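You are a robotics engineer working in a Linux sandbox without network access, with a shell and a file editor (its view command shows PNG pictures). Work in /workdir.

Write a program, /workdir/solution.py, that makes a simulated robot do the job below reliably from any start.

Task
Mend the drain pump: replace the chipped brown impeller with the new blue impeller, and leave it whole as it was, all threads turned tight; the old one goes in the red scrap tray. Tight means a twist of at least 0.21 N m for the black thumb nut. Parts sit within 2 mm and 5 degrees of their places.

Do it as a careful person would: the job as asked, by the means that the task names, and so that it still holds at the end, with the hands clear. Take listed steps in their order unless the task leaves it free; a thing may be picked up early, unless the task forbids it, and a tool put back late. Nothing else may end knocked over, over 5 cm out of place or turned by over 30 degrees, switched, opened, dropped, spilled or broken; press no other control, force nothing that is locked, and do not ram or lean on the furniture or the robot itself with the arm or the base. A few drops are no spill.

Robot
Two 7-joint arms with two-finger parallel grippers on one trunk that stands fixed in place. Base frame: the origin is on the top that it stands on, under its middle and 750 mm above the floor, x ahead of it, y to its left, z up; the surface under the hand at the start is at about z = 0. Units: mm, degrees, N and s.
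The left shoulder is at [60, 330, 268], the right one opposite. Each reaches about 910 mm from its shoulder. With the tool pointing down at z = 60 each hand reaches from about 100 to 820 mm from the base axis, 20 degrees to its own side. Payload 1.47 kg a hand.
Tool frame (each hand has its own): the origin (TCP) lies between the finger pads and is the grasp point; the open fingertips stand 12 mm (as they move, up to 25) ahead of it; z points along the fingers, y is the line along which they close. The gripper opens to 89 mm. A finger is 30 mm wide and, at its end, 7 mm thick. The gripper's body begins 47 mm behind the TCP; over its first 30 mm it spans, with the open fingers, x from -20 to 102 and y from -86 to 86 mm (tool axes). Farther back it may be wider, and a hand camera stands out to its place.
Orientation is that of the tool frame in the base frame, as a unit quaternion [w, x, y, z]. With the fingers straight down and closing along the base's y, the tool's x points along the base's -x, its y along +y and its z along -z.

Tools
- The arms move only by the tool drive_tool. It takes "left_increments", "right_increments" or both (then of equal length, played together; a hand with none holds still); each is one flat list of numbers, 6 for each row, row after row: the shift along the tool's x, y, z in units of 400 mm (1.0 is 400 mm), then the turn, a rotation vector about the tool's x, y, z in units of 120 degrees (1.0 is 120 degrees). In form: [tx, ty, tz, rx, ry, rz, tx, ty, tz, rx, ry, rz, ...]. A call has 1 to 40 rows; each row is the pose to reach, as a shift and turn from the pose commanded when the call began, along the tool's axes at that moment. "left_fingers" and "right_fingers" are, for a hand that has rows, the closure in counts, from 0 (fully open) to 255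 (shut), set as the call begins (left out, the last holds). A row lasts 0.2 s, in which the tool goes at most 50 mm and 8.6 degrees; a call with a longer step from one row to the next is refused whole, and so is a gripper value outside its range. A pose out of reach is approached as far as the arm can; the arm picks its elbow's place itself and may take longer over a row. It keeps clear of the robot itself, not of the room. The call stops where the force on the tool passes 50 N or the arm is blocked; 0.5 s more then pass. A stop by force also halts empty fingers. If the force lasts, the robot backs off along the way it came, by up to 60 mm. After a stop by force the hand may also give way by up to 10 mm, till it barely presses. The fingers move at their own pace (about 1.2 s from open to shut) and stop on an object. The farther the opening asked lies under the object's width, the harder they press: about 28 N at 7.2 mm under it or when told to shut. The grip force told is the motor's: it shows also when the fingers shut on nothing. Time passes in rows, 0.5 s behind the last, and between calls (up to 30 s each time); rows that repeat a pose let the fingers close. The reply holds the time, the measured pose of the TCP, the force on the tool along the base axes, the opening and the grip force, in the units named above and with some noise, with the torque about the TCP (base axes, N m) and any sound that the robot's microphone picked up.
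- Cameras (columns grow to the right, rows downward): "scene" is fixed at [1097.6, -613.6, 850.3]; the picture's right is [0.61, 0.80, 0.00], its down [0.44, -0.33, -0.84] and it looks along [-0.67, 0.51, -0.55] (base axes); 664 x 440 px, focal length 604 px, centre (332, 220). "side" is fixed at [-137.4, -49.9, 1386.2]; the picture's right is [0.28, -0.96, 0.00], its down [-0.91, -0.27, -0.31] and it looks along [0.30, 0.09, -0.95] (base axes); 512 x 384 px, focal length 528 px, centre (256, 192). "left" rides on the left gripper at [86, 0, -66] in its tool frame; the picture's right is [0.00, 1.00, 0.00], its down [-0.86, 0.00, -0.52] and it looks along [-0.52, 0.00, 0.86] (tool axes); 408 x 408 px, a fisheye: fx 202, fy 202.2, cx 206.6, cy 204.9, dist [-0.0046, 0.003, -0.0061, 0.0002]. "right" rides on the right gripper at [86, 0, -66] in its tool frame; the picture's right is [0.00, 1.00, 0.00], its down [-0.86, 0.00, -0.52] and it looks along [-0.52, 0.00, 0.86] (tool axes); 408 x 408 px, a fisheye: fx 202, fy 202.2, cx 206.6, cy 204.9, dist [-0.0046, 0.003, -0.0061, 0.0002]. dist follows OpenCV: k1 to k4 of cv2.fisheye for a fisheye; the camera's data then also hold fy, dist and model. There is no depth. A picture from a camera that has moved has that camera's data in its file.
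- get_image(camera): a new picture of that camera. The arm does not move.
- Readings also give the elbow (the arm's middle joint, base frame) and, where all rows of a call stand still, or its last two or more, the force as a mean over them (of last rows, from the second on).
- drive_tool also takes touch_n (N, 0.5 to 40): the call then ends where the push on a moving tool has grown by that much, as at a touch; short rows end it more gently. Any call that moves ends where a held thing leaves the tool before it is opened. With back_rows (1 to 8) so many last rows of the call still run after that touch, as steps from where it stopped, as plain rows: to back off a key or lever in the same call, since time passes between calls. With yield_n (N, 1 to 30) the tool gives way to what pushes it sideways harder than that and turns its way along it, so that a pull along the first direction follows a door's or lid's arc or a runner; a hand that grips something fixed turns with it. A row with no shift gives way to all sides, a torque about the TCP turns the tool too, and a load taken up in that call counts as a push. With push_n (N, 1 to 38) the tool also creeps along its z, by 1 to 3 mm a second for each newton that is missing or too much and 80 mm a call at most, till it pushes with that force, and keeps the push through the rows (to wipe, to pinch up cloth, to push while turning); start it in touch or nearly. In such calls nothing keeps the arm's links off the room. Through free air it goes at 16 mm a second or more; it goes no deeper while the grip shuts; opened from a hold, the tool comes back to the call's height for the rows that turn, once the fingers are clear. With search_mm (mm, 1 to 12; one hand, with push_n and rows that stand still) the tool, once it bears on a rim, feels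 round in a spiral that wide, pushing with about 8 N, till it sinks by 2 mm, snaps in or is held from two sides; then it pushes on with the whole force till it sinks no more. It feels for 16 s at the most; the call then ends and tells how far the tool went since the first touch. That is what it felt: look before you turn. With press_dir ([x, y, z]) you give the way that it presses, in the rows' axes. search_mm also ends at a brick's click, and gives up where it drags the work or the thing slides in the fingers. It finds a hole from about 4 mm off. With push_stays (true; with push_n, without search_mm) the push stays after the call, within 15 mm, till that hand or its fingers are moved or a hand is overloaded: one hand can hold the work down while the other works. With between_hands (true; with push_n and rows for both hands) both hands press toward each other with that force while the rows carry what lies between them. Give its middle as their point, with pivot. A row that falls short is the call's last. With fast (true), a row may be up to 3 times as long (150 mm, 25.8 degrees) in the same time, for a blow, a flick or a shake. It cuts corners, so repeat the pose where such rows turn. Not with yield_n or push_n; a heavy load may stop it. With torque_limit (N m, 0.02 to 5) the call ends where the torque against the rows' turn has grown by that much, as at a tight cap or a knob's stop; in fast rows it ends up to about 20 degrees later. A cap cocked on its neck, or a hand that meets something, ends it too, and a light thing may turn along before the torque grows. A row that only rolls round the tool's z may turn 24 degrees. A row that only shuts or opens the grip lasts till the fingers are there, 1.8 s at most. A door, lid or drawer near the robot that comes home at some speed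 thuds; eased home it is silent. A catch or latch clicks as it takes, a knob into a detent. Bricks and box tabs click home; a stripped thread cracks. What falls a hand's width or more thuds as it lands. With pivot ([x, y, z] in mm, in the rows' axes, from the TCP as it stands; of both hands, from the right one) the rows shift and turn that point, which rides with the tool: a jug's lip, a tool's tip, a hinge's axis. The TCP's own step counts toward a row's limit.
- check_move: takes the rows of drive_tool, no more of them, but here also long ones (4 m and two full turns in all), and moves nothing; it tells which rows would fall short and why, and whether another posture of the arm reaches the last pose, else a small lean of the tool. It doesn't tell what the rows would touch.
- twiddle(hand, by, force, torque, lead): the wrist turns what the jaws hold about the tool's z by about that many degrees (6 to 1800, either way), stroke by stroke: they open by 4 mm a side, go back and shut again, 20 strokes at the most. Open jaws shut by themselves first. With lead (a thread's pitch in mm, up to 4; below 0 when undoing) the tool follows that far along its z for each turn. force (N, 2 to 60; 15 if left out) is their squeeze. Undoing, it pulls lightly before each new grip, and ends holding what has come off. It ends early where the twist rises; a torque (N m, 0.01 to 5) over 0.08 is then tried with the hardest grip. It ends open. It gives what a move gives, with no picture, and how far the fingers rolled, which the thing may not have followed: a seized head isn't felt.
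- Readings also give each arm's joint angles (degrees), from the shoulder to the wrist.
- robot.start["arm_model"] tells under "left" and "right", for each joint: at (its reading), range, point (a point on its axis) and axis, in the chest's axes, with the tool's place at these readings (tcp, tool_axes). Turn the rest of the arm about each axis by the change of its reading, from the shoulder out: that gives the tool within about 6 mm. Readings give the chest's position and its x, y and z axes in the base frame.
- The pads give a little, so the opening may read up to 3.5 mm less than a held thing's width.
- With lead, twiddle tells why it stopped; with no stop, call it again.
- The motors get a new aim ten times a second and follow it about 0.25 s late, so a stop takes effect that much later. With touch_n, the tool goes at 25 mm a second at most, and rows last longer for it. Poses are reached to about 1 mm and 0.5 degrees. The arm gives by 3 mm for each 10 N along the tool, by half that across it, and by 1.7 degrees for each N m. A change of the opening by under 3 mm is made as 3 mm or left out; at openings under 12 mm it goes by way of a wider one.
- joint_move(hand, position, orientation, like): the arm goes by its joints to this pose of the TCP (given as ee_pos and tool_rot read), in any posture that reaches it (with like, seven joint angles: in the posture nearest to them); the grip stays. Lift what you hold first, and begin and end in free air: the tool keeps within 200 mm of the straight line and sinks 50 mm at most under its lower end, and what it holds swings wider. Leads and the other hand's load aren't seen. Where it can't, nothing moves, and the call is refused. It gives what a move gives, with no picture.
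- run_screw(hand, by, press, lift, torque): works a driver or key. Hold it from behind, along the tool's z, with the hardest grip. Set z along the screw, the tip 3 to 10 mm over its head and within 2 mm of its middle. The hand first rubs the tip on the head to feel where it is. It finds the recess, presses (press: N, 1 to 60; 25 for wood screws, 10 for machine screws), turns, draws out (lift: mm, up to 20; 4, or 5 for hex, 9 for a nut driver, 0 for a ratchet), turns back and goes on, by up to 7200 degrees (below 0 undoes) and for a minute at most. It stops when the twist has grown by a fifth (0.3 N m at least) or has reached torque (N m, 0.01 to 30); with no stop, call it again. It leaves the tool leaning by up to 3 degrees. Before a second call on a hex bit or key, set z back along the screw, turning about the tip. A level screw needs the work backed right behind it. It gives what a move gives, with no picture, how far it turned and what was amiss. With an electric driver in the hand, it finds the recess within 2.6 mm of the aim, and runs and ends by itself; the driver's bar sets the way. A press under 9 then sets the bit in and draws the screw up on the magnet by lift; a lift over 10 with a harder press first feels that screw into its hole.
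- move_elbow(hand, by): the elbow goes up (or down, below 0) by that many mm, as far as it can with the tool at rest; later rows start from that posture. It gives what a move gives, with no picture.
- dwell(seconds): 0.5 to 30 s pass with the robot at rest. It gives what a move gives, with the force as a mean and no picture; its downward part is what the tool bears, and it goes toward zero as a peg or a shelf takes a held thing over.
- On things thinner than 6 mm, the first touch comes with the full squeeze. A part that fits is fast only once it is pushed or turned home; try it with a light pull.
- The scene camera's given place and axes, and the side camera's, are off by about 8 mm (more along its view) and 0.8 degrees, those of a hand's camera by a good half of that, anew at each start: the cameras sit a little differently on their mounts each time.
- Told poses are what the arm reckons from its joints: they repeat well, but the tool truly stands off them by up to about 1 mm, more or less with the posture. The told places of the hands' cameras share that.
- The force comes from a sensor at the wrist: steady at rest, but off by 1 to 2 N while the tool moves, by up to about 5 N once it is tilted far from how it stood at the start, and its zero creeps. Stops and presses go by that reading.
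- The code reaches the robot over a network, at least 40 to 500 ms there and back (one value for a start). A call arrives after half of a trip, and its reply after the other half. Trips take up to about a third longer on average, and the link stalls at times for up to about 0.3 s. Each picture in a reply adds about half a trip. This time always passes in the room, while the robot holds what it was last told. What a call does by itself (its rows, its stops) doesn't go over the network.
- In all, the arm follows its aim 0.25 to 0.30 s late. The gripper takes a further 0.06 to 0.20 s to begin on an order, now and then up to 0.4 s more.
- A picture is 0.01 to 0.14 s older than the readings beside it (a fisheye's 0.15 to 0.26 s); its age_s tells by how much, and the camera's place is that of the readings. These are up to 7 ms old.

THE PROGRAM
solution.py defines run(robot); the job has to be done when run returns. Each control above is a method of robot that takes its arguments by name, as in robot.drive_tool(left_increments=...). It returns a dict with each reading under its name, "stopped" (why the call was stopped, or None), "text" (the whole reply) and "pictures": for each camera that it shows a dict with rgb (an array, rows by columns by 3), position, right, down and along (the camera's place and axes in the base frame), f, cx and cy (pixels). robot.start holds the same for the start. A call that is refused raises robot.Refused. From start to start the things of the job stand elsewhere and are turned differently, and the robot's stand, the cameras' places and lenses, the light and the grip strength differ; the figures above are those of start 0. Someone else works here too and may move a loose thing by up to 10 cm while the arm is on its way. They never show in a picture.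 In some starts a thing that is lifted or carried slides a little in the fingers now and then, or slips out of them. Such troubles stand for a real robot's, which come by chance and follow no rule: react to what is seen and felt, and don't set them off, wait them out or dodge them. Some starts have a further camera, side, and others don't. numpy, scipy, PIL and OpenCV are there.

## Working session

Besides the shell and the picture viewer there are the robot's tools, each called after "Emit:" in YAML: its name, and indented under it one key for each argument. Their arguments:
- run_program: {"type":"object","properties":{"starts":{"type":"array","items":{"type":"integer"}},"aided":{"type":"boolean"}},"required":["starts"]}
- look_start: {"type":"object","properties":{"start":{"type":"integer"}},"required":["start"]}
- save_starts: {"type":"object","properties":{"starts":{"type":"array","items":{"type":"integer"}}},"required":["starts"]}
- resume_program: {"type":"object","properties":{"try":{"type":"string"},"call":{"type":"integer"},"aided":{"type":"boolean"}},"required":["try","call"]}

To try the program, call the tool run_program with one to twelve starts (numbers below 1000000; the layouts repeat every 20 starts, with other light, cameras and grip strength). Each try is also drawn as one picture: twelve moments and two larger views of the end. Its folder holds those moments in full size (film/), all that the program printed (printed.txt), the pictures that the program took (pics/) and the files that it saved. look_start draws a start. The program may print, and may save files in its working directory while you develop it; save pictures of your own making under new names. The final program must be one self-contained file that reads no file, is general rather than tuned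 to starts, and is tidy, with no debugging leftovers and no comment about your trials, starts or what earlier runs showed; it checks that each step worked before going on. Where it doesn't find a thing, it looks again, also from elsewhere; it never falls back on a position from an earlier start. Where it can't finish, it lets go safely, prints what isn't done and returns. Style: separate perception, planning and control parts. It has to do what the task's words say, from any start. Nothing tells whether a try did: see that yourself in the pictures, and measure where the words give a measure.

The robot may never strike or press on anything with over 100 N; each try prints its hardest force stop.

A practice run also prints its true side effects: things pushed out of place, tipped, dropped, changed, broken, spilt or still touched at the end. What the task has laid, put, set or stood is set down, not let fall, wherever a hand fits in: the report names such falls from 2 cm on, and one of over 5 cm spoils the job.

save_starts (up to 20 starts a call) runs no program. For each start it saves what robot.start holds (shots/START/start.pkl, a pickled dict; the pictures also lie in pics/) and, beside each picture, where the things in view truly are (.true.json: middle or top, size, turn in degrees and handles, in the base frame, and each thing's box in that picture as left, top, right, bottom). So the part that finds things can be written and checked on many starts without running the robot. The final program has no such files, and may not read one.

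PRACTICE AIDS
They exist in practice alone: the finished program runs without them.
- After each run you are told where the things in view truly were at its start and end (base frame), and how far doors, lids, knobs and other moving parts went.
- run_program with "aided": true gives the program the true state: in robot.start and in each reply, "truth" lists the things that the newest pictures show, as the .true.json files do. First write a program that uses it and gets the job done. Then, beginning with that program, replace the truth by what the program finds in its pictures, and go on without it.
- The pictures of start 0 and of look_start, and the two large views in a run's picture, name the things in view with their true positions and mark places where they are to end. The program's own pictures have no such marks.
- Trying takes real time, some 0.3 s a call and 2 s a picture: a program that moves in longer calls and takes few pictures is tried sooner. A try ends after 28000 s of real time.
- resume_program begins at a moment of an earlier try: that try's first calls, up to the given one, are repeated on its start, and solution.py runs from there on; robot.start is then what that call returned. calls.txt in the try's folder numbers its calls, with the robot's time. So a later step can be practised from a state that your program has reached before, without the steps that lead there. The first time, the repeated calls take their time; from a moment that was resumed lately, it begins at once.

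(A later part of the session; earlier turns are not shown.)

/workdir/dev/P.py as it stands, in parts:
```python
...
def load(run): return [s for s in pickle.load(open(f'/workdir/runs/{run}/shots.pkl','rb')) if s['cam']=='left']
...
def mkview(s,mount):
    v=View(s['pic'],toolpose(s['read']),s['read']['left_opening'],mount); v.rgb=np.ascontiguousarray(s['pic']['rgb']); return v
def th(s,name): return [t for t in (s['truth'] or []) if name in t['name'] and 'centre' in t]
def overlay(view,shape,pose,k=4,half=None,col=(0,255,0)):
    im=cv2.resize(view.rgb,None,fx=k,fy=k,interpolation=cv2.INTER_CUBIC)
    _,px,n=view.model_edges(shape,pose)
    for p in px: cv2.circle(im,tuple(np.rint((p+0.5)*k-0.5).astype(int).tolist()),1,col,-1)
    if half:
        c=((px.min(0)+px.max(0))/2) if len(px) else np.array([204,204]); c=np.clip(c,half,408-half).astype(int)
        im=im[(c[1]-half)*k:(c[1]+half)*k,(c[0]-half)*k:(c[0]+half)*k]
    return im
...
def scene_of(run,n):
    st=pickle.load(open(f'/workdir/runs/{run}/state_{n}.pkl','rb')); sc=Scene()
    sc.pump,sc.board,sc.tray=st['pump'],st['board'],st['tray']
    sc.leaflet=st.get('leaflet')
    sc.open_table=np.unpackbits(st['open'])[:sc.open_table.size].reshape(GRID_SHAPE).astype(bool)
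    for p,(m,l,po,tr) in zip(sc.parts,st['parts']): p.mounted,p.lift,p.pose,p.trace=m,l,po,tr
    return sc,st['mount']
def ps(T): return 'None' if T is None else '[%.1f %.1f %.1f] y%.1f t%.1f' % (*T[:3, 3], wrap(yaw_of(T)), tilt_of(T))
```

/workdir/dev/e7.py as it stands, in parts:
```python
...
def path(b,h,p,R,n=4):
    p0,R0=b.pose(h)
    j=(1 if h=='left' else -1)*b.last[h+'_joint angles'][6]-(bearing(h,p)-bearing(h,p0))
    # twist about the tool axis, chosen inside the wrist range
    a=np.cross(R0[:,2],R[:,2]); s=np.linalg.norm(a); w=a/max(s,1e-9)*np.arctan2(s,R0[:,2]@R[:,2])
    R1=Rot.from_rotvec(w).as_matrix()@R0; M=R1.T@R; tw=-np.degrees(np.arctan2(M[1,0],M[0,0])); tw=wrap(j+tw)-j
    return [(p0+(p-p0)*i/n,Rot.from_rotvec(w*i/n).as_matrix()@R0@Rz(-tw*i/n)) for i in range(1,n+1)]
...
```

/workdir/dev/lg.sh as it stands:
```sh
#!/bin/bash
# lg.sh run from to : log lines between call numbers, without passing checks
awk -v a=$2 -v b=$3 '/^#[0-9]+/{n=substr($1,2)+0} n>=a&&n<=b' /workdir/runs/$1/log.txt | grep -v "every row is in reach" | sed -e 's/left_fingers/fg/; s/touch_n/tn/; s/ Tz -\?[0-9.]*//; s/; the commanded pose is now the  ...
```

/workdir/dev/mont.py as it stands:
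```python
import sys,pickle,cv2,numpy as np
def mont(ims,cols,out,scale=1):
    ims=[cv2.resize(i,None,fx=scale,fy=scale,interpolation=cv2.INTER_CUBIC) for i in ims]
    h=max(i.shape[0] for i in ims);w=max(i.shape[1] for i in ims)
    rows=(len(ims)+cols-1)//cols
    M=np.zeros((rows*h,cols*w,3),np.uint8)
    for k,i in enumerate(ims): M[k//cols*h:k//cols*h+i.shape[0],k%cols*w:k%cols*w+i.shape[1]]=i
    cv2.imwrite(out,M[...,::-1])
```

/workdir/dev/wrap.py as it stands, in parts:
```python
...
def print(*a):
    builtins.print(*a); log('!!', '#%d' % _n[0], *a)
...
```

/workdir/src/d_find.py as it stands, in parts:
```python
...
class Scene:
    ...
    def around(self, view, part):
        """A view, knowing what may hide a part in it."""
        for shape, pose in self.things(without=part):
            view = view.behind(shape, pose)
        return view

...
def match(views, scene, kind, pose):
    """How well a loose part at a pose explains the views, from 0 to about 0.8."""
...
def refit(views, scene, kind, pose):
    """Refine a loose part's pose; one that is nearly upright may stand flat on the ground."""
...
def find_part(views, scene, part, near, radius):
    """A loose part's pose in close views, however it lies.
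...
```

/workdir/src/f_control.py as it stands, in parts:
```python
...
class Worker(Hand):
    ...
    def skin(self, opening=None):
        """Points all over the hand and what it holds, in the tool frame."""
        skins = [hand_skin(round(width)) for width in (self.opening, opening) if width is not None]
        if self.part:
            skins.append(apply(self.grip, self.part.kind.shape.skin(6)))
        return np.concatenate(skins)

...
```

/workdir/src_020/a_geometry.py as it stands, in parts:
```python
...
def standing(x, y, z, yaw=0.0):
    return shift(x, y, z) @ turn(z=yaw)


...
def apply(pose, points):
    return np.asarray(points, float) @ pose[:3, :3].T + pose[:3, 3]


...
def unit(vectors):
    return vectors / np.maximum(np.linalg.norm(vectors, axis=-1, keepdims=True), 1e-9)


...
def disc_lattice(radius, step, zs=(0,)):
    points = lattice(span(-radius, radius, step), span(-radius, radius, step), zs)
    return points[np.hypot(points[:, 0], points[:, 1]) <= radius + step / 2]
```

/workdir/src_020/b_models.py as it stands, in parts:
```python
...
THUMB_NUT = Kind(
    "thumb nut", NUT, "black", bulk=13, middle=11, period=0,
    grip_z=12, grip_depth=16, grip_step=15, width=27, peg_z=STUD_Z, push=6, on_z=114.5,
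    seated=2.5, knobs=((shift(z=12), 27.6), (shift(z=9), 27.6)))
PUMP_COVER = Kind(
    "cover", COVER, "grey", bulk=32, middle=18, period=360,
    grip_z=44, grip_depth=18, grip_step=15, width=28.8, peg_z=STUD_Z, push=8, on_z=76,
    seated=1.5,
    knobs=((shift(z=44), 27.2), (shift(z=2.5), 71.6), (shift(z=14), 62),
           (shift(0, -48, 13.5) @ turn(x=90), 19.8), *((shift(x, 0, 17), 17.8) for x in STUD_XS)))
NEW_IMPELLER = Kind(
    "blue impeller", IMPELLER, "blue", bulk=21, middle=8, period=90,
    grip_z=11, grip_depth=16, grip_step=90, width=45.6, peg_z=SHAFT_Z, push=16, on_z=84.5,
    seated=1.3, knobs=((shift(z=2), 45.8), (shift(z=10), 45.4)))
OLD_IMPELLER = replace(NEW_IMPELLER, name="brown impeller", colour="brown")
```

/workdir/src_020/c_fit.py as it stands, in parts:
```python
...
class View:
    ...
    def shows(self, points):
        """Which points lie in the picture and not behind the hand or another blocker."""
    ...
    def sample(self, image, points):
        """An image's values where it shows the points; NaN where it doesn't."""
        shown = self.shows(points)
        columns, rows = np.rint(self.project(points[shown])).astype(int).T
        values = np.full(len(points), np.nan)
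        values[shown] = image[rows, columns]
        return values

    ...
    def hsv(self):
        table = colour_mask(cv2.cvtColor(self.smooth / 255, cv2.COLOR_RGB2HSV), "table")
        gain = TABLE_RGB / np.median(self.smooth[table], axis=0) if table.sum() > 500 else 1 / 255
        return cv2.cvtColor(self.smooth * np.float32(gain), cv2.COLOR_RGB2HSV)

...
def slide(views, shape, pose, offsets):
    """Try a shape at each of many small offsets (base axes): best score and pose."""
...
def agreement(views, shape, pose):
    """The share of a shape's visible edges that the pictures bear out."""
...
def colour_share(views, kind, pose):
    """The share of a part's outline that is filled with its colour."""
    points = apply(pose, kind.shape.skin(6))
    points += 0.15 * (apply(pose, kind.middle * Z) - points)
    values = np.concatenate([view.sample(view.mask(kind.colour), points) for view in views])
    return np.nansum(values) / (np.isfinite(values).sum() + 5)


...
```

```bash
cd /workdir; cat src/g_job.py
```

```text
# =============================================================================
# Control: looking for things
# =============================================================================

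SURVEY_SPOTS = ((300, -110), (300, 130), (250, -200), (260, 210), (380, 0))
SURVEY_Z, WIDE_HEIGHT, PUMP_HOVER_Z = 310.0, 210.0, 152.0
UNCALIBRATED_SLACK = 12


class Lookout:
    """Moves the camera about and keeps the scene up to date."""

    def __init__(self, hand, scene):
        self.hand, self.scene = hand, scene
        self.has_bearings, self.misses = False, 0

    def survey(self):
        """Find the pump, the board and the tray from above; gives the views."""
        scene, views = self.scene, []
        yaws = yaw_of(scene.pump) + span(-30, 30, 6) if self.has_bearings else range(0, 360, 6)
        for x, y in SURVEY_SPOTS:
            views.append(self.hand.look_from(pointing_down(x, y, SURVEY_Z, 0)))
            if len(views) > 1 and self.map_table(views, find_pump(views, scene.pump_shape(), yaws)):
                break
        if scene.pump is None or scene.board is None or scene.tray is None:
            raise Setback("the pump, the board or the tray is not to be seen")
        return views

    def map_table(self, views, pump):
        """Note what the views show; tells whether they show all."""
        slack = 0 if self.has_bearings else UNCALIBRATED_SLACK
        found = {"pump": pump,
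                 "board": find_rectangle(views, BOARD, "wood", SURE_MATCH, slack),
                 "tray": find_rectangle(views, TRAY, "red", GOOD_MATCH, slack)}
        for name, pose in {**found, "leaflet": find_leaflet(views)}.items():
            if pose is not None:
                setattr(self.scene, name, pose)
        self.scene.note_open_table(views)
        return all(pose is not None for pose in found.values())

    def get_bearings(self):
        """Survey the table, then find on the pump how the camera sits on the hand."""
        hand, scene, shape = self.hand, self.scene, self.scene.pump_shape()
        hand.mount[:], scene.pump = 0, None
        wide = self.survey()
        reachable = (tool for tool in calibration_poses(scene, hand.skin()) if hand.can_reach(tool))
        close = [hand.look_from(tool) for tool in islice(reachable, 4)]
        usable = [view for view in wide if follow_pump(view, shape, scene.pump) is not None]
        if len(close) < 3:
            raise Setback("the hand can't look at the pump from enough sides")
        pump = calibrate(usable + close, shape, scene.pump)
        if min(agreement([view], shape, pump) for view in close) < CLEAR_MATCH:
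            raise Setback("the views of the pump don't agree")
        self.has_bearings, scene.open_table[:] = True, False
        self.map_table(wide + close, pump)

    def look_at(self, spot, height, part=None):
        """Two views of a spot, from another side after each miss; none if it is out of reach."""
        options = viewpoints(self.scene, part, spot, height, self.hand.skin())
        first = 2 * self.misses % max(1, len(options))
        tools = self.hand.first_in_reach(options[first:] + options[:first], list)
        return [self.hand.look_from(tool) for tool in tools or ()]

    def update_pump(self, view, without):
        pose = follow_pump(view, self.scene.pump_shape(without), self.scene.pump)
        if pose is None:
            raise Setback("the pump didn't show where it stood")
        self.scene.pump = pose

    def update_tray(self):
        for height in (90, WIDE_HEIGHT):
            views = self.look_at(apply(self.scene.tray, 15 * Z), height)
            pose = find_rectangle(views, TRAY, "red", GOOD_MATCH)
            if pose is not None:
                self.scene.tray = pose
                return
        self.misses += 1
        raise Setback("the tray didn't show where it stood")

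    def likely_spots(self, part):
        """Where to look for a loose part: where it was, then wherever its colour shows."""
        scene, kind = self.scene, part.kind
        if part.pose is not None:
            part.trace = scene.middle_of(part)
            yield part.trace
        seat = (scene.pump @ part.seat)[:3, 3]
        trace = scene.board[:3, 3] if part.trace is None else part.trace
        if np.linalg.norm(trace[:2] - seat[:2]) < 30:
            yield np.r_[seat[:2], kind.peg_z + kind.middle]
        centres = [trace] + [pose[:3, 3] for pose in (scene.pump, scene.board, scene.tray)]
        for centre in spread(centres, 120, 4):
            views = self.look_at(np.r_[centre[:2], 20], WIDE_HEIGHT, part)
            scene.note_open_table(views)
            views = [scene.around(view, part) for view in views]
            yield from sight_part(views, scene, part, centre, 280)[:3]

    def locate(self, part):
        """Find a loose part, which may have fallen onto its pegs; gives the close views."""
        scene = self.scene
        for spot in self.likely_spots(part):
            views = self.look_at(spot, 57 + part.kind.bulk, part)
            part.pose = None
            if views and np.linalg.norm(spot[:2] - (scene.pump @ part.seat)[:2, 3]) < 20:
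                lifts = [find_on_pegs(view, scene, part) for view in views]
                highest = part.kind.on_z - part.seat[2, 3]
                if None not in lifts and np.ptp(lifts) < 2 and max(lifts) < highest:
                    part.mounted, part.lift = True, np.mean(lifts)
                    return views
            views = [scene.around(view, part) for view in views]
            part.pose = find_part(views, scene, part, spot, 50)
            if part.pose is not None:
                self.misses = 0
                return views
        self.misses += 1
        raise Setback(f"the {part.kind.name} is not to be seen")

    def inspect(self, part, grips=None):
        """From above a mounted part, see the pump and how high the part sits on it.

        Gives the tool pose that takes the part.
        """
        hand, scene, kind = self.hand, self.scene, part.kind

        def poses_of(grip):
            tool = scene.pose_of(part) @ inverse(grip)
            return shift(z=max(HOVER, PUMP_HOVER_Z - tool[2, 3])) @ tool, tool

        grips = grips or grips_on_pump(scene, part, usual_grips(kind))
        for first in range(0, len(grips), max(1, len(grips) // 3)):
            grip = hand.choose(grips[first:], poses_of, f"the {kind.name}")
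            hand.travel(poses_of(grip)[0], kind.width + SPARE_OPENING)
            view = hand.look()
            self.update_pump(view.behind(kind.shape, scene.pose_of(part)), without=part)
            lift = find_on_pegs(view, scene, part)
            if lift is not None:
                part.lift = lift
                return poses_of(grip)[1]
        part.trace, part.mounted = scene.middle_of(part), False
        raise Setback(f"the {kind.name} is not on its place")


# =============================================================================
# Control: the job
# =============================================================================

ATTEMPTS = 10
THREAD_PITCH, TIGHTENING_TORQUE = 1.0, 0.32


class Job:
    def __init__(self, robot):
        readings = dict(robot.start)
        self.scene = Scene()
        self.holder = Holder(robot, readings)
        self.hand = Worker(robot, readings, self.scene, self.holder)
        self.lookout = Lookout(self.hand, self.scene)
        self.failed_picks, self.holds_tried = [], 0

    def steps(self):
        scene = self.scene
        first, second = scene.nuts
        return [("make room for the left arm", self.make_room),
                ("find the pump, the board and the tray", self.lookout.get_bearings),
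                ("find the blue impeller", self.lookout.locate, scene.new),
                ("take off the first thumb nut", self.set_aside, first),
                ("take off the second thumb nut", self.set_aside, second),
                ("take off the cover", self.set_aside, scene.cover),
                ("put the brown impeller in the scrap tray", self.scrap, scene.old),
                ("fit the blue impeller", self.install, scene.new),
                ("put the cover back", self.install, scene.cover),
                ("screw on the first thumb nut", self.install, first),
                ("screw on the second thumb nut", self.install, second),
                ("check that the first thumb nut is still tight", self.install, first)]

    def run(self):
        steps = self.steps()
        while steps and self.persevere(*steps[0]):
            steps.pop(0)
        self.persevere("take the hands clear", self.withdraw)
        undone = "; ".join(step[0] for step in steps)
        print(f"Not done: {undone}." if undone else "The pump is mended.")

    def persevere(self, name, action, *arguments):
        for attempt in range(ATTEMPTS):
            try:
                if attempt:
                    self.recover()
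                action(*arguments)
                return True
            except Setback as setback:
                print(f"Trying to {name}: {setback}.")
        return False

    def recover(self):
        """After a setback: get the hands clear of the work and empty, and look round anew."""
        hand = self.hand
        if hand.feel(hand.aim @ shift(z=-50), 12, step=5) and hand.part:
            self.leave(mounted=False)
        if self.lookout.has_bearings:
            self.clear_hands()
            if hand.part:
                self.park()
                hand.stand_by()
            self.lookout.survey()

    def make_room(self):
        self.holder.make_room()
        self.hand.travel(pointing_down(*STAND_BY, 0))
        self.holder.rest()

    def clear_hands(self):
        self.holder.ease_off()
        self.hand.stand_by()
        self.holder.stow()

    def withdraw(self):
        if self.hand.part:
            self.recover()
        self.clear_hands()

    # Taking parts off, up and aside

    def set_aside(self, part):
        if not part.mounted:
            self.lookout.locate(part)
        if part.mounted or within(self.scene.pump, 95, 70, self.scene.middle_of(part)):
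            self.take(part)
            self.park()
            self.lookout.locate(part)

    def scrap(self, part):
        if not part.mounted:
            self.lookout.locate(part)
        if not self.lies_in_tray(part):
            self.take(part)
            self.lookout.update_tray()
            self.set_down(tray_places(self.scene, part.kind, self.hand.grip, self.hand.width))
            self.lookout.locate(part)
        if not self.lies_in_tray(part):
            raise Setback(f"the {part.kind.name} doesn't lie in the tray")
        self.clear_hands()

    def lies_in_tray(self, part):
        middle = self.scene.middle_of(part)
        return within(self.scene.tray, 52, 42, middle) and middle[2] < 30

    def take(self, part):
        if not part.mounted:
            self.pick_up(part)
        elif part.kind is THUMB_NUT:
            self.unscrew(part)
        elif part.kind is PUMP_COVER:
            self.lift_off(part)
        else:
            self.pull_off(part)

    def unscrew(self, nut):
        hand = self.hand
        for _ in range(10):
            hand.reach_down(self.lookout.inspect(nut))
            hand.twiddle(by=-1800, force=30, lead=-THREAD_PITCH, torque=0.8)
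            if abs(hand.opening - nut.kind.width) < 4:
                hand.note_hold(nut, grip_of(nut.kind, 0))
                self.draw_off(20, mounted=True)
                return
            hand.back_off(25)
        raise Setback("the thumb nut doesn't come off")

    def lift_off(self, part):
        self.hand.reach_down(self.lookout.inspect(part))
        self.hand.grasp(part, part.kind.width)
        self.draw_off(part.kind.peg_z + 8 - self.hand.held_pose[2, 3], mounted=True)

    def pull_off(self, impeller):
        hand, holder, scene = self.hand, self.holder, self.scene
        self.lookout.inspect(impeller)
        hand.stand_by()
        options = holds(scene)[self.holds_tried % 5:][:5]
        self.holds_tried += 2
        tool, grip = next((hold for hold in options if holder.get_ready(hold[0])), (None, None))
        if tool is None:
            raise Setback("the right hand can't get at the pump")
        hand.stand_by(wrist_roll(scene.pump @ inverse(grip)))
        holder.bear_down(tool)
        hand.reach_down(self.lookout.inspect(impeller, [grip]))
        hand.grasp(impeller, impeller.kind.width)
        if not hand.strain(1, SHAFT_Z - DECK_Z + 2):
            self.leave(mounted=True)
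            raise Setback("the impeller doesn't come off its shaft")
        self.draw_off(20, mounted=True)
        self.clear_hands()

    def draw_off(self, distance, mounted):
        """Draw the held part out along the fingers, making sure that it comes freely."""
        hand, kind = self.hand, self.hand.part.kind
        if hand.feel(hand.aim @ shift(z=-distance), 10, step=4):
            self.leave(mounted)
            raise Setback(f"the {kind.name} doesn't come away freely")

    def leave(self, mounted):
        """Let go of a part that is stuck, where it is."""
        part = self.hand.part
        part.pose, part.mounted = self.hand.let_go(), mounted

    def pick_up(self, part, views=()):
        """Take a loose part. Tells whether it is then held fit to go on the pump."""
        hand, scene, kind = self.hand, self.scene, part.kind

        def poses_of(option):
            tool = part.pose @ inverse(option[0])
            return tool @ shift(z=-HOVER), tool

        def untried(option):
            tool = poses_of(option)[1]
            return all(max(difference(tool, failed)) > 15 for failed in self.failed_picks)

        fit_grips = [(grip, kind.width) for grip in grips_on_table(scene, part)[:12]]
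        options = chain(fit_grips, any_grips(scene, part, righting=part is not scene.old))
        option = hand.choose(filter(untried, options), poses_of, f"the {kind.name}")
        hand.travel(poses_of(option)[0], option[1] + SPARE_OPENING)
        pose = follow_part([*views, scene.around(hand.look(), part)], scene, part)
        self.failed_picks.append(poses_of(option)[1])
        if pose is None:
            raise Setback(f"the {kind.name} no longer lies where it was seen")
        part.pose = pose
        hand.reach_down(poses_of(option)[1])
        hand.grasp(part, option[1])
        hand.measure_grip(may_have_slid=False)
        self.draw_off(15 if tilt_of(hand.aim) > 165 else HOVER, mounted=False)
        self.failed_picks.pop()
        return any(option is fit for fit in fit_grips)

    def park(self):
        hand = self.hand
        self.set_down(parking_places(self.scene, hand.part.kind, hand.grip, hand.width))

    def set_down(self, places):
        hand, part = self.hand, self.hand.part
        over = shift(z=LONGEST_SLIDE + 12)
        tool = hand.choose(places, lambda tool: (over @ tool, tool), "a place to put it down")
        hand.travel(over @ tool)
        touched = hand.feel(shift(z=-12) @ tool, TOUCH_FORCE)
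        if not touched or (hand.pose - tool)[2, 3] > LONGEST_SLIDE:
            self.scene.no_parking[cells(apply(tool, hand.skin()[hand.skin()[:, 2] > 0]))] = True
            raise Setback(f"the {part.kind.name} didn't come to rest at the height of the ground")
        hand.let_go()
        part.pose = tool @ hand.grip

    # Putting parts on

    def fetch(self, part):
        """Get a loose part into the hand, first setting it upright and clear if need be."""
        for _ in range(5):
            views = self.lookout.locate(part)
            if part.mounted or self.pick_up(part, views):
                return
            self.park()
        raise Setback(f"the {part.kind.name} won't be set upright")

    def install(self, part):
        if not part.mounted:
            self.fetch(part)
        if not part.mounted:
            self.offer(part)
        if part.kind is THUMB_NUT:
            self.screw_down(part)
        elif part.kind is NEW_IMPELLER:
            self.press_home(part)
        self.lookout.inspect(part)
        if part.lift > part.kind.seated:
            self.take(part)
            raise Setback(f"the {part.kind.name} stood {part.lift:.1f} mm above its seat")

    def offer(self, part):
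        """Bring the held part over its pegs, put it onto them and let go."""
        hand, scene, kind = self.hand, self.scene, part.kind

        def tool_at(z, grip):
            return scene.pump @ shift(z=z - part.seat[2, 3]) @ part.seat @ inverse(grip)

        def poses_of(grip):
            return tool_at(STUD_Z + LONGEST_SLIDE + 5, grip), tool_at(kind.on_z, grip)

        grips = grips_on_pump(scene, part, alike_grips(kind, hand.grip))
        if grips and not hand.can_reach(*poses_of(grips[0])):
            hand.stand_by(wrist_roll(poses_of(grips[0])[0]))
        hand.grip = hand.choose(grips, poses_of, f"the place of the {kind.name}")
        hand.travel(poses_of(hand.grip)[0])
        self.lookout.update_pump(hand.measure_grip(may_have_slid=True), without=part)
        if hand.feel(tool_at(kind.peg_z + 6, hand.grip), TOUCH_FORCE, step=5):
            raise Setback(f"the {kind.name} met something above its place")
        self.lookout.update_pump(hand.measure_grip(may_have_slid=True), without=part)
        hand.settle(tool_at(kind.peg_z + 4, hand.grip))

        hand.feel(shift(z=part.seat[2, 3] - 4 - hand.held_pose[2, 3]) @ hand.aim, kind.push, step=1)
        if hand.held_pose[2, 3] > kind.on_z:
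            hand.push(kind.push + 2, search_mm=3)
        if hand.held_pose[2, 3] > kind.on_z:
            raise Setback(f"the {kind.name} didn't go onto its place")
        part.lift = max(0, hand.let_go()[2, 3] - part.seat[2, 3])
        part.mounted = True

    def press_home(self, impeller):
        """Press the impeller down on its shaft with the shut fingertips."""
        hand = self.hand
        tool = self.lookout.inspect(impeller)
        hand.set_fingers(0)
        tool = shift(z=DECK_Z + IMPELLER_HEIGHT + fingertip_reach(0) - tool[2, 3]) @ tool
        hand.settle(shift(z=impeller.lift + 8) @ tool)
        if not hand.feel(shift(z=-8) @ tool, TOUCH_FORCE):
            raise Setback("the fingertips didn't meet the impeller")
        hand.strain(-1, SHAFT_Z - DECK_Z + 5)
        hand.back_off(30)

    def screw_down(self, nut):
        hand = self.hand
        for _ in range(10):
            hand.reach_down(self.lookout.inspect(nut))
            stopped = hand.twiddle(by=1800, force=20, lead=THREAD_PITCH, torque=TIGHTENING_TORQUE)
            hand.back_off(25)
            if "torque asked for" in stopped:
                return
        self.take(nut)
        raise Setback("the thumb nut doesn't come tight")


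def run(robot):
    Job(robot).run()
```

```bash
cd /workdir; ls runs/022_start112 | head -80; bash dev/lg.sh 022_start112 262 290 200
```

```text
calls.txt
film
film.png
log.txt
pics
printed.txt
shots.pkl
solution.py
state_0.pkl
state_107.pkl
state_155.pkl
state_20.pkl
state_201.pkl
state_227.pkl
state_271.pkl
state_30.pkl
state_4.pkl
state_433.pkl
state_61.pkl
state_90.pkl
#262 t871 w1795 drive L20 fg=132.0 -> [295.1 -241.2 169.6] y74.2 t179.6 F [0.6, -0.3, 0.1] op 44.0 J 47 26 -29  
#263 t873 w1797 drive L7 fg=132.0 -> [295.0 -241.8 177.5] y104.8 t179.9 F [0.4, -0.7, 0.5] op 44.0 J 51 21 0  
#264 pic51 motor 283,-192,59 -76 0; blue 284,-193,82 -165 0; cover 270,-193,98 -75 0; nut 162,97,9 -109 0; nut 296,-243,117 -176 0; brown 246,230,14 -139 0
  * follow_pump [282.5 -190.9 0.0] y-75.3 t0.0ag 0.66 0.1s
  * find_on_pegs thumb nut 2.0ag 0.59 0.0s
#265 t876 w1801 drive L9 tn=6.0 -> [295.5 -241.2 136.0] y104.8 t179.9 F [0.7, -0.2, 0.2] op 44.0 J 51 20 0  
#266 t948 w1985 twidd L0 by=1800.0 force=20.0 lead=1.0 torque=0.32 -> [296.2 -241.9 132.5] y-10.1 t179.5 F [0.4, -0.6, 0.0] op 40.8 J 38 40 -106  fingers rolled: 1020.0 | strokes: 8 | stopped: the twi
#267 t950 w1987 drive L3  -> [296.1 -241.7 157.2] y-10.1 t179.5 F [0.3, -0.6, -0.1] op 40.8 J 37 41 -107  
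#269 t955 w1992 drive L20 fg=132.0 -> [295.8 -241.2 165.3] y129.4 t179.9 F [0.3, -0.5, 0.3] op 44.0 J 54 17 22  
#270 t956 w1994 drive L4 fg=132.0 -> [295.7 -241.0 174.3] y134.7 t179.9 F [1.0, -0.7, -0.2] op 44.0 J 55 16 27  
#271 pic52 motor 283,-192,59 -76 0; blue 284,-193,82 -165 0; cover 270,-193,98 -75 0; nut 162,97,9 -109 0; nut 296,-243,114 -168 0; brown 246,230,14 -139 0
  * follow_pump [282.7 -191.2 0.0] y-75.0 t0.0ag 0.63 0.1s
  * find_on_pegs thumb nut -0.1ag 0.67 0.1s
== screw on the second thumb nut #271 w1995
#273 t962 w2001 drive L20  -> [102.3 133.0 115.7] y149.9 t179.7 F [0.3, -0.4, -0.1] op 44.0 J 63 18 34  
#274 t964 w2003 drive L3  -> [102.2 131.5 81.3] y149.9 t179.7 F [0.6, -0.8, 0.2] op 44.0 J 64 20 34  
#275 pic53 motor 283,-192,59 -76 0; blue 284,-193,82 -165 0; cover 270,-193,98 -75 0; nut 162,97,9 -109 0; nut 296,-243,114 -168 0; brown 246,230,14 -139 0
#276 t966 w2006 drive L7  -> [153.2 102.4 80.8] y149.9 t179.8 F [0.3, -0.3, 0.0] op 44.0 J 53 18 27  
#277 pic54 motor 283,-192,59 -76 0; blue 284,-193,82 -165 0; cover 270,-193,98 -75 0; nut 162,97,9 -109 0; nut 296,-243,114 -168 0; brown 246,230,14 -139 0
  * sight_part thumb nut[[161, 97, 14]] 0.1s
  * find_part thumb nut[160.5 97.7 0.0] y-1.4 t0.0ag 0.67 0.69 0.8s
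#279 t970 w2012 drive L9 fg=132.0 -> [160.5 98.4 66.2] y178.6 t180.0 F [0.3, -0.5, 0.4] op 44.0 J 47 24 52  
#280 pic55 motor 283,-192,59 -76 0; blue 284,-193,82 -165 0; cover 270,-193,98 -75 0; nut 162,97,9 -109 0; nut 296,-243,114 -168 0; brown 246,230,14 -139 0
  * follow_part thumb nutNone 0.2s
!! #280 Trying to screw on the second thumb nut: the thumb nut no longer lies where it was seen.
#281 t973 w2016 drive L10 tn=12.0 -> [160.9 98.0 116.6] y178.6 t180.0 F [0.3, -0.4, -0.1] op 44.0 J 47 22 51  
#282 t977 w2020 drive L14  -> [329.7 140.7 340.3] y-163.4 t179.7 F [0.6, -0.7, -0.1] op 44.0 J 25 7 47  
#283 t978 w2021 joint L0 position=[330.0, 140.0, 340.0] like=[35.0, -29.0, 0.0, 125.0, 0.0, 83.0, 51.8] -> [329.7 140.4 340.1] y-163.4 t179.8 F [0.8, -0.5, 0.2] op 44.0 J 33 1 50  
#284 t983 w2026 drive L20  -> [309.3 -38.6 309.8] y56.6 t179.6 F [0.1, -0.6, 0.2] op 44.0 J 56 0 -67  
#285 t986 w2030 drive L11  -> [300.4 -110.3 308.8] y0.1 t179.6 F [0.5, -0.4, 0.0] op 44.0 J 58 3 -118  
#286 pic56 motor 283,-192,59 -76 0; blue 284,-193,82 -165 0; cover 270,-193,98 -75 0; nut 162,97,9 -109 0; nut 296,-243,114 -168 0; brown 246,230,14 -139 0
#287 t989 w2034 drive L12  -> [300.0 129.5 309.5] y0.1 t179.8 F [0.2, -0.8, -0.1] op 44.0 J 53 -10 -133  
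#288 pic57 motor 283,-192,59 -76 0; blue 284,-193,82 -165 0; cover 270,-193,98 -75 0; nut 162,97,9 -109 0; nut 296,-243,114 -168 0; brown 246,230,14 -139 0
  * find_pump [283.5 -191.8 0.0] y-75.3 t0.0ag 0.71 0.67 2.2s
  * find_rectangle wood[292.6 30.4 0.0] y79.4 t0.0ag 0.77 0.89 0.1s
  * find_rectangle red[243.8 231.5 0.0] y81.6 t0.0ag 0.51 0.71 0.1s
  * find_leaflet [445.1 69.5 0.0] y-2.9 t0.0ag 0.88 0.87 0.4s
#290 t998 w2048 drive L20  -> [131.6 132.8 80.7] y127.1 t179.9 F [0.5, 0.0, 0.1] op 44.0 J 51 27 0  
```

```bash
cd /workdir/dev; cat > t27.py <<'E'
from P import *
run='022_start112'
S=load(run); sc,mount=scene_of(run,271)
print(mount,len(S))
part=sc.nuts[1] if not sc.nuts[1].mounted else sc.nuts[0]
print([ (p.mounted,ps(p.pose)) for p in sc.parts])
ims=[]
for a in (53,58):
    V=[sc.around(mkview(S[i-1],mount),part) for i in (a,a+1,a+2)]
    print([ps(v.tool) for v in V])
    pose=find_part(V[:2],sc,part,np.array([161,97,14.]),50); part.pose=pose
    print(ps(pose))
    kind=part.kind
    guess = slide(V[-1:], kind.shape, part.pose, disc_lattice(3, 1))[1]
    p2=refit(V,sc,kind,guess); p3=refit(V[-1:],sc,kind,guess)
    for p in (pose,guess,p2,p3):
        print(ps(p),[(round(agreement([v],kind.shape,p),2),round(colour_share([v],kind,p),2),round(match([v],sc,kind,p),2)) for v in V])
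    ims+=[overlay(v,kind.shape,p2,4,45) for v in V]
mont(ims,3,'/workdir/v/m.png')
E
python3 t27.py
```

```text
[-0.1  -6.48  2.4   0.41  0.71 -0.03] 101
[(True, 'None'), (False, '[161.7 96.9 0.0] y-1.4 t0.0'), (True, 'None'), (False, '[245.2 229.4 4.0] y40.9 t0.0'), (True, 'None')]
['[295.7 -241.0 174.3] y134.7 t179.9', '[102.2 131.5 81.3] y149.9 t179.7', '[153.2 102.4 80.8] y149.9 t179.8']
[154.3 104.5 6.6] y-47.1 t54.0
[154.3 104.5 6.6] y-47.1 t54.0 [(0.0, np.float64(0.0), np.float64(0.0)), (np.float64(0.55), np.float64(0.63), np.float64(0.5)), (np.float64(0.39), np.float64(0.95), np.float64(0.39))]
[154.3 104.5 6.6] y-47.1 t54.0 [(0.0, np.float64(0.0), np.float64(0.0)), (np.float64(0.55), np.float64(0.63), np.float64(0.5)), (np.float64(0.39), np.float64(0.95), np.float64(0.39))]
[155.0 105.2 4.8] y-53.9 t55.7 [(0.0, np.float64(0.0), np.float64(0.0)), (np.float64(0.55), np.float64(0.62), np.float64(0.45)), (np.float64(0.55), np.float64(0.95), np.float64(0.51))]
[156.8 101.5 5.0] y-48.2 t36.4 [(0.0, np.float64(0.0), np.float64(0.0)), (np.float64(0.32), np.float64(0.49), np.float64(0.22)), (np.float64(0.57), np.float64(0.93), np.float64(0.57))]
['[300.0 129.5 309.5] y0.1 t179.8', '[100.8 132.6 81.0] y150.1 t179.8', '[151.2 103.3 80.8] y150.1 t179.8']
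[160.4 97.0 0.0] y-2.4 t0.0
[160.4 97.0 0.0] y-2.4 t0.0 [(np.float64(0.71), np.float64(0.94), np.float64(0.71)), (np.float64(0.64), np.float64(0.4), np.float64(0.37)), (np.float64(0.62), np.float64(0.89), np.float64(0.62))]
[159.4 97.0 0.0] y-2.4 t0.0 [(np.float64(0.65), np.float64(0.91), np.float64(0.65)), (np.float64(0.53), np.float64(0.34), np.float64(0.26)), (np.float64(0.54), np.float64(0.9), np.float64(0.54))]
[160.2 97.5 0.0] y-6.1 t0.0 [(np.float64(0.7), np.float64(0.93), np.float64(0.7)), (np.float64(0.66), np.float64(0.39), np.float64(0.36)), (np.float64(0.68), np.float64(0.9), np.float64(0.68))]
[160.1 97.5 0.0] y-2.2 t0.0 [(np.float64(0.69), np.float64(0.93), np.float64(0.69)), (np.float64(0.63), np.float64(0.33), np.float64(0.29)), (np.float64(0.68), np.float64(0.9), np.float64(0.68))]
```

```bash
cd /workdir/dev; sed -i 's/S\[i-1\]/S[i]/' t27.py; python3 t27.py | sed 's/np.float64//g'
```

```text
[-0.1  -6.48  2.4   0.41  0.71 -0.03] 101
[(True, 'None'), (False, '[161.7 96.9 0.0] y-1.4 t0.0'), (True, 'None'), (False, '[245.2 229.4 4.0] y40.9 t0.0'), (True, 'None')]
['[102.2 131.5 81.3] y149.9 t179.7', '[153.2 102.4 80.8] y149.9 t179.8', '[160.5 98.4 66.2] y178.6 t180.0']
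[160.5 97.7 0.0] y-1.4 t0.0
[160.5 97.7 0.0] y-1.4 t0.0 [((0.67), (0.31), (0.29)), ((0.69), (0.9), (0.69)), ((0.72), (0.9), (0.72))]
[160.5 96.7 0.0] y-1.4 t0.0 [((0.61), (0.37), (0.32)), ((0.58), (0.89), (0.58)), ((0.63), (0.9), (0.63))]
[160.6 97.6 0.0] y-4.3 t0.0 [((0.68), (0.31), (0.3)), ((0.68), (0.9), (0.68)), ((0.75), (0.95), (0.75))]
[160.7 97.5 0.0] y-1.4 t0.0 [((0.68), (0.32), (0.31)), ((0.65), (0.95), (0.65)), ((0.76), (0.96), (0.76))]
['[100.8 132.6 81.0] y150.1 t179.8', '[151.2 103.3 80.8] y150.1 t179.8', '[160.6 97.8 66.2] y-160.5 t179.7']
[160.1 97.5 0.0] y4.4 t0.0
[160.1 97.5 0.0] y4.4 t0.0 [((0.65), (0.36), (0.34)), ((0.68), (0.9), (0.68)), ((0.61), (0.88), (0.61))]
[160.1 96.5 0.0] y4.4 t0.0 [((0.59), (0.39), (0.33)), ((0.55), (0.9), (0.55)), ((0.61), (0.89), (0.61))]
[160.3 97.3 0.0] y5.8 t0.0 [((0.66), (0.39), (0.37)), ((0.66), (0.9), (0.66)), ((0.65), (0.88), (0.65))]
[160.4 97.1 0.0] y5.0 t0.0 [((0.64), (0.38), (0.35)), ((0.61), (0.9), (0.61)), ((0.68), (0.89), (0.68))]
```

View /workdir/v/m.png

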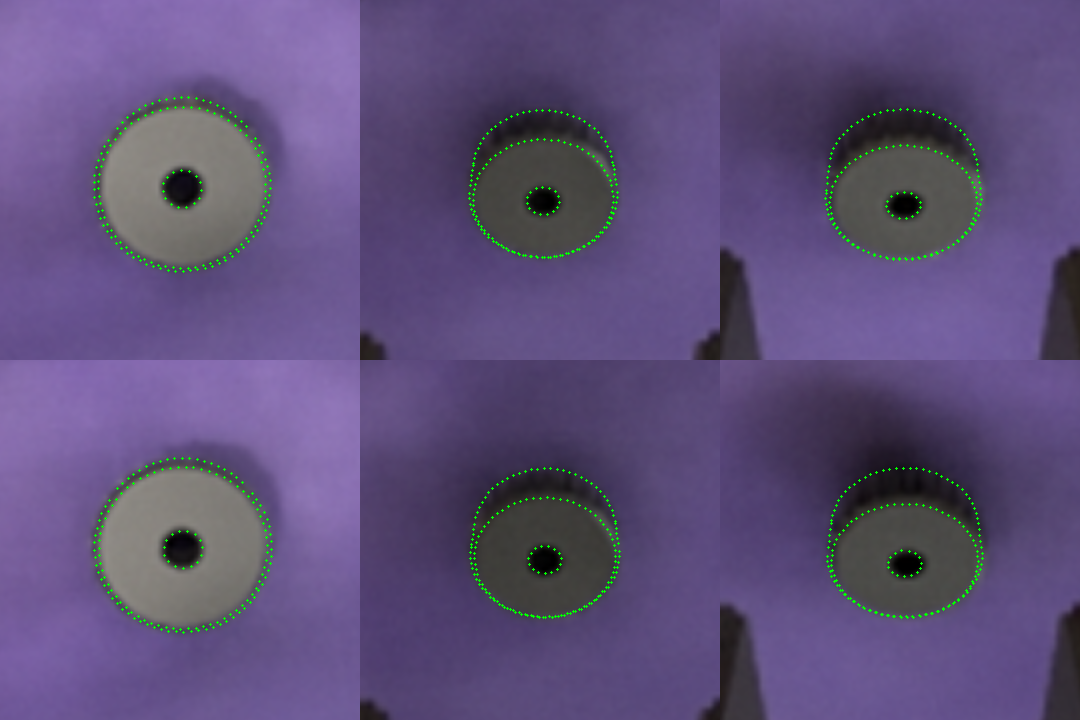

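```bash
cd /workdir/dev; grep -n "Kind(" -B2 -A3 ../src/b_models.py | head -90; cat wrap.py | head -150
```

```text
276-
277-
278:THUMB_NUT = Kind(
279-    "thumb nut", NUT, "black", bulk=13, middle=11, period=0,
280-    grip_z=12, grip_depth=16, grip_step=15, width=27, peg_z=STUD_Z, push=6, on_z=114.5,
281-    seated=2.5, knobs=((shift(z=12), 27.6), (shift(z=9), 27.6)))
282:PUMP_COVER = Kind(
283-    "cover", COVER, "grey", bulk=32, middle=18, period=360,
284-    grip_z=44, grip_depth=18, grip_step=15, width=28.8, peg_z=STUD_Z, push=8, on_z=76,
285-    seated=1.5,
286-    knobs=((shift(z=44), 27.2), (shift(z=2.5), 71.6), (shift(z=14), 62),
287-           (shift(0, -48, 13.5) @ turn(x=90), 19.8), *((shift(x, 0, 17), 17.8) for x in STUD_XS)))
288:NEW_IMPELLER = Kind(
289-    "blue impeller", IMPELLER, "blue", bulk=21, middle=8, period=90,
290-    grip_z=11, grip_depth=16, grip_step=90, width=45.6, peg_z=SHAFT_Z, push=16, on_z=84.5,
291-    seated=1.3, knobs=((shift(z=2), 45.8), (shift(z=10), 45.4)))


# ---------------- dev wrapper ----------------
import time, pickle, builtins, traceback, functools
_log = open('log.txt', 'w'); _t0 = time.time(); _shots = []; _n = [0]; _job = []
def log(*a): builtins.print(*a, file=_log, flush=True)
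def print(*a):
    builtins.print(*a); log('!!', '#%d' % _n[0], *a)
def _p(T):
    if T is None: return 'None'
    return '[%.1f %.1f %.1f] y%.1f t%.1f' % (*T[:3, 3], wrap(yaw_of(T)), tilt_of(T))
class Spy:
    def __init__(s, robot): s.r = robot; s.start = robot.start; s.Refused = robot.Refused; s.last = dict(robot.start)
    def __getattr__(s, name):
        def call(**k):
            if _n[0] > MAXCALLS or time.time() - _t0 > MAXWALL: raise RuntimeError('watchdog')
            h = k.get('hand') or ('right' if 'right_increments' in k else 'left')
            rows = len(k.get(h + '_increments', [])) // 6
            opts = ' '.join('%s=%s' % (a, np.round(np.array(v, float), 2).tolist()) for a, v in k.items() if not a.endswith('increments') and a not in ('hand', 'camera', 'orientation'))
            _n[0] += 1
            try: r = getattr(s.r, name)(**k)
            except s.Refused as e:
                log('#%d' % _n[0], name, h, opts, 'REFUSED', e); raise
            s.last.update(r); l = s.last
            text = ' | '.join(x for x in r['text'].split('\n') if not x.startswith(('head', 'left', 'right', 'chest', 't:')))
            if name == 'check_move':
                log('#%d check %s %d %s' % (_n[0], h[0], rows, r['text'].replace('\n', ' | ')[:230])); return r
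            if name == 'get_image':
                _shots.append(dict(tag='#%d' % _n[0], cam='left', pic=r['pictures']['left'], truth=r.get('truth'), read={a: v for a, v in l.items() if a not in ('pictures', 'truth', 'arm_model')}))
                log('#%d pic%d' % (_n[0], len(_shots) - 1), '; '.join('%s %s %d %d' % (t['name'].replace('black thumb ', '').replace('pump ', '').replace(' impeller', '').replace('chipped ', '').replace('new ', ''), ','.join('%d' % x for x in t['centre']), t['yaw'], t['tilt']) for t in r.get('truth') or [] if 'centre' in t and any(w in t['name'] for w in ('nut', 'impeller', 'cover', 'motor'))))
                return r
            T = shift(*l[h + '_ee_pos']); T[:3, :3] = Rotation.from_quat(np.roll(l[h + '_tool_rot'], -1)).as_matrix()
            log('#%d t%.0f w%d %s %s%d %s ->' % (_n[0], l['t'], time.time() - _t0, name[:5], h[0].upper(), rows, opts), _p(T), 'F', l[h + '_contact_force'], 'Tz', l[h + '_torque'][2], 'op', l[h + '_opening'], 'J %d %d %d' % tuple(l[h + '_joint angles'][j] for j in (0, 2, 6)), ('RF %s' % l['right_contact_force']) if h == 'left' and _job and _job[0].holder.at_pump else '', text.replace('the force on the tool changed by as much as was asked', 'TOUCH').replace("; the commanded pose now lies on the row's line, as far along as the tool got", '').replace('stopped in ', '').replace(' (%s hand)' % h, '')[:200])
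            return r
        return call
def _spy(name, fmt):
    f = globals()[name]
    @functools.wraps(f)
    def g(*a, **k):
        t = time.process_time(); r = f(*a, **k); log('  *', name, fmt(r, *a, **k), '%.1fs' % (time.process_time() - t)); return r
    globals()[name] = g
def _ag(views, shape, T): return '' if T is None else 'ag ' + ' '.join('%.2f' % agreement([v], shape, T) for v in views)
_spy('find_pump', lambda r, v, s, y: _p(r) + _ag(v, s, r))
_spy('calibrate', lambda r, v, s, p: _p(r) + _ag(v, s, r) + ' mount %s' % v[0].mount.round(2).tolist())
_spy('follow_pump', lambda r, v, s, p: _p(r) + _ag([v], s, r))
_spy('find_rectangle', lambda r, v, s, c, l, sl=0: c + _p(r) + _ag(v, s, r))
_spy('find_leaflet', lambda r, v: _p(r) + _ag(v, LEAFLET, r))
_spy('find_part', lambda r, v, sc, p, n, rad: p.kind.name + _p(r) + _ag(v, p.kind.shape, r))
_spy('follow_part', lambda r, v, sc, p: p.kind.name + _p(r) + _ag(v, p.kind.shape, r))
_spy('sight_part', lambda r, v, sc, p, n, rad: p.kind.name + str(np.round(r).astype(int).tolist()))
_spy('find_on_pegs', lambda r, v, sc, p: '%s %s' % (p.kind.name, r if r is None else '%.1f' % r + _ag([v.behind(sc.pump_shape(p), sc.pump)], p.kind.shape, sc.pump @ shift(z=r) @ p.seat)))
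_spy('find_in_hand', lambda r, v, k, g, m: '%s slid=%s %s -> %s %s world %s' % (k.name, m, _p(g), _p(r), _ag([v.from_tool()], k.shape, r), _p(None if r is None else v.tool @ r)))
_persevere = Job.persevere
def _pers(self, name, *a):
    log('==', name, '#%d' % _n[0], 'w%d' % (time.time() - _t0))
    sc = self.scene
    pickle.dump(dict(mount=self.hand.mount, pump=sc.pump, board=sc.board, tray=sc.tray, leaflet=sc.leaflet, open=np.packbits(sc.open_table), parts=[(p.mounted, p.lift, p.pose, p.trace) for p in sc.parts]), open('state_%d.pkl' % _n[0], 'wb'))
    return _persevere(self, name, *a)
Job.persevere = _pers
MAXCALLS, MAXWALL = 1300, 5400
def main(job): job.run()
def run(robot):
    try:
        job = Job(Spy(robot)); _job.append(job); main(job)
    except Exception:
        log(traceback.format_exc()); builtins.print(traceback.format_exc()[-600:])
    finally:
        pickle.dump(_shots, open('shots.pkl', 'wb'))
```

```bash
cd /workdir/dev; cat > t28.py <<'E'
from P import *
import re
out=[]
for d in sorted(glob.glob('/workdir/runs/02[02]_*')+glob.glob('/workdir/runs/019_*')):
    run=os.path.basename(d)
    try: S=load(run)
    except Exception as e: continue
    sts=sorted(int(re.findall(r'state_(\d+)',f)[0]) for f in glob.glob(d+'/state_*.pkl'))
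    if len(sts)<4: continue
    mount=pickle.load(open(f'{d}/state_{sts[-1]}.pkl','rb'))['mount']
    for i,s in enumerate(S[:75]):
        v=None
        for name,kind,h in (('nut',THUMB_NUT,9),('blue',NEW_IMPELLER,10),('brown',OLD_IMPELLER,10),('cover',PUMP_COVER,26)):
            for t in th(s,name):
                c=np.array(t['centre'],float)
                if t['tilt']>2 or c[2]>h+16: continue
                v=v or mkview(s,mount)
                if np.linalg.norm(c-v.eye)>170 or not v.shows(c[None])[0]: continue
                if name=='cover':
                    continue
                pose=standing(c[0],c[1],c[2]-h,t['yaw'])
                pts=apply(pose,kind.shape.skin(6)); pts+=0.15*(apply(pose,kind.middle*Z)-pts)
                if v.shows(pts).mean()<0.9: continue
                H=np.array([v.sample(v.hsv[...,k],pts) for k in range(3)])
                out.append((run,i,name,colour_share([v],kind,pose),*np.nanpercentile(H[2],[50,80]),*np.nanpercentile(H[1],[20,50,80]),unit(v.eye-c)[2]))
pickle.dump(out,open('/tmp/col.pkl','wb'))
for name in ('nut','blue','brown'):
    R=[o for o in out if o[2]==name]; A=np.array([o[3:] for o in R])
    print(name,len(R)); print(np.percentile(A,[0,1,5,50,95,99,100],axis=0))
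    for o in sorted(R,key=lambda o:o[3])[:12]: print(o[:3],np.array(o[3:]))
E
timeout 550 python3 t28.py
```

```text
nut 519
[[0.43 0.07 0.09 0.01 0.03 0.05 0.55]
 [0.51 0.13 0.15 0.02 0.03 0.05 0.62]
 [0.67 0.16 0.17 0.02 0.04 0.05 0.69]
 [0.87 0.23 0.24 0.04 0.06 0.1  0.88]
 [0.95 0.31 0.32 0.07 0.09 0.5  0.99]
 [0.96 0.35 0.37 0.1  0.13 0.61 1.  ]
 [0.97 0.36 0.39 0.14 0.19 0.69 1.  ]]
('022_start112', 73, 'nut') [0.43 0.36 0.39 0.05 0.06 0.08 0.99]
('022_start112', 53, 'nut') [0.45 0.34 0.39 0.06 0.06 0.1  0.99]
('022_start112', 68, 'nut') [0.46 0.35 0.39 0.05 0.06 0.1  0.99]
('022_start112', 58, 'nut') [0.47 0.35 0.39 0.05 0.06 0.08 0.99]
('022_start112', 63, 'nut') [0.48 0.35 0.39 0.05 0.06 0.09 0.99]
('022_start116', 32, 'nut') [0.5  0.27 0.36 0.04 0.06 0.41 0.67]
('020_start84', 32, 'nut') [0.57 0.16 0.24 0.05 0.07 0.33 0.55]
('022_start122', 57, 'nut') [0.57 0.07 0.09 0.14 0.19 0.23 0.67]
('020_start75', 32, 'nut') [0.61 0.14 0.2  0.06 0.12 0.43 0.62]
('022_start116', 18, 'nut') [0.63 0.21 0.23 0.05 0.09 0.44 0.99]
('022_start119', 32, 'nut') [0.64 0.19 0.23 0.05 0.06 0.3  0.61]
('022_start116', 53, 'nut') [0.64 0.2  0.22 0.06 0.1  0.3  0.99]
blue 215
[[0.77 0.17 0.3  0.31 0.47 0.52 0.66]
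 [0.78 0.18 0.31 0.32 0.48 0.55 0.67]
 [0.78 0.19 0.38 0.34 0.49 0.56 0.68]
 [0.93 0.37 0.54 0.48 0.58 0.77 0.86]
 [0.99 0.6  0.72 0.61 0.71 0.84 0.99]
 [0.99 0.62 0.78 0.63 0.75 0.86 1.  ]
 [0.99 0.64 0.8  0.64 0.78 0.88 1.  ]]
('019_start73', 29, 'blue') [0.77 0.64 0.74 0.31 0.47 0.55 0.99]
('020_start84', 29, 'blue') [0.78 0.48 0.61 0.33 0.53 0.6  1.  ]
('022_start114', 8, 'blue') [0.78 0.57 0.66 0.34 0.52 0.6  0.99]
('019_start69', 31, 'blue') [0.78 0.6  0.72 0.34 0.47 0.52 0.99]
('019_start75', 8, 'blue') [0.78 0.59 0.71 0.31 0.49 0.56 0.99]
('022_start114', 29, 'blue') [0.78 0.59 0.7  0.33 0.52 0.6  0.99]
('022_start119', 8, 'blue') [0.78 0.55 0.62 0.34 0.49 0.58 0.99]
('019_start75', 44, 'blue') [0.78 0.61 0.73 0.34 0.49 0.55 0.99]
('020_start75', 29, 'blue') [0.78 0.62 0.72 0.33 0.49 0.54 0.99]
('020_start83', 29, 'blue') [0.78 0.5  0.62 0.34 0.49 0.57 0.99]
('019_start73', 8, 'blue') [0.78 0.57 0.64 0.34 0.51 0.57 0.99]
('019_start78', 31, 'blue') [0.78 0.29 0.47 0.4  0.53 0.77 0.81]
brown 72
[[0.6  0.14 0.23 0.46 0.49 0.51 0.68]
 [0.63 0.15 0.24 0.46 0.49 0.51 0.7 ]
 [0.68 0.21 0.3  0.47 0.5  0.52 0.78]
 [0.81 0.31 0.42 0.51 0.54 0.64 0.89]
 [0.91 0.4  0.53 0.53 0.58 0.75 1.  ]
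 [0.94 0.43 0.56 0.54 0.6  0.77 1.  ]
 [0.96 0.45 0.56 0.54 0.6  0.78 1.  ]]
('019_start67', 37, 'brown') [0.6  0.4  0.51 0.46 0.49 0.51 0.99]
('020_start67', 36, 'brown') [0.64 0.42 0.52 0.46 0.49 0.51 0.99]
('022_start119', 27, 'brown') [0.65 0.38 0.48 0.47 0.49 0.51 0.99]
('022_start114', 27, 'brown') [0.65 0.37 0.5  0.47 0.5  0.52 0.99]
('022_start107', 27, 'brown') [0.69 0.42 0.53 0.49 0.51 0.54 0.99]
('020_start81', 28, 'brown') [0.71 0.34 0.5  0.48 0.52 0.65 0.89]
('022_start97', 27, 'brown') [0.71 0.41 0.52 0.48 0.5  0.52 0.99]
('019_start67', 38, 'brown') [0.72 0.27 0.41 0.48 0.52 0.7  0.88]
('022_start113', 27, 'brown') [0.73 0.33 0.44 0.47 0.52 0.54 0.99]
('020_start88', 34, 'brown') [0.73 0.14 0.23 0.5  0.6  0.7  0.68]
('020_start84', 27, 'brown') [0.73 0.38 0.49 0.47 0.5  0.51 1.  ]
('019_start69', 29, 'brown') [0.74 0.39 0.52 0.48 0.51 0.53 0.99]
```

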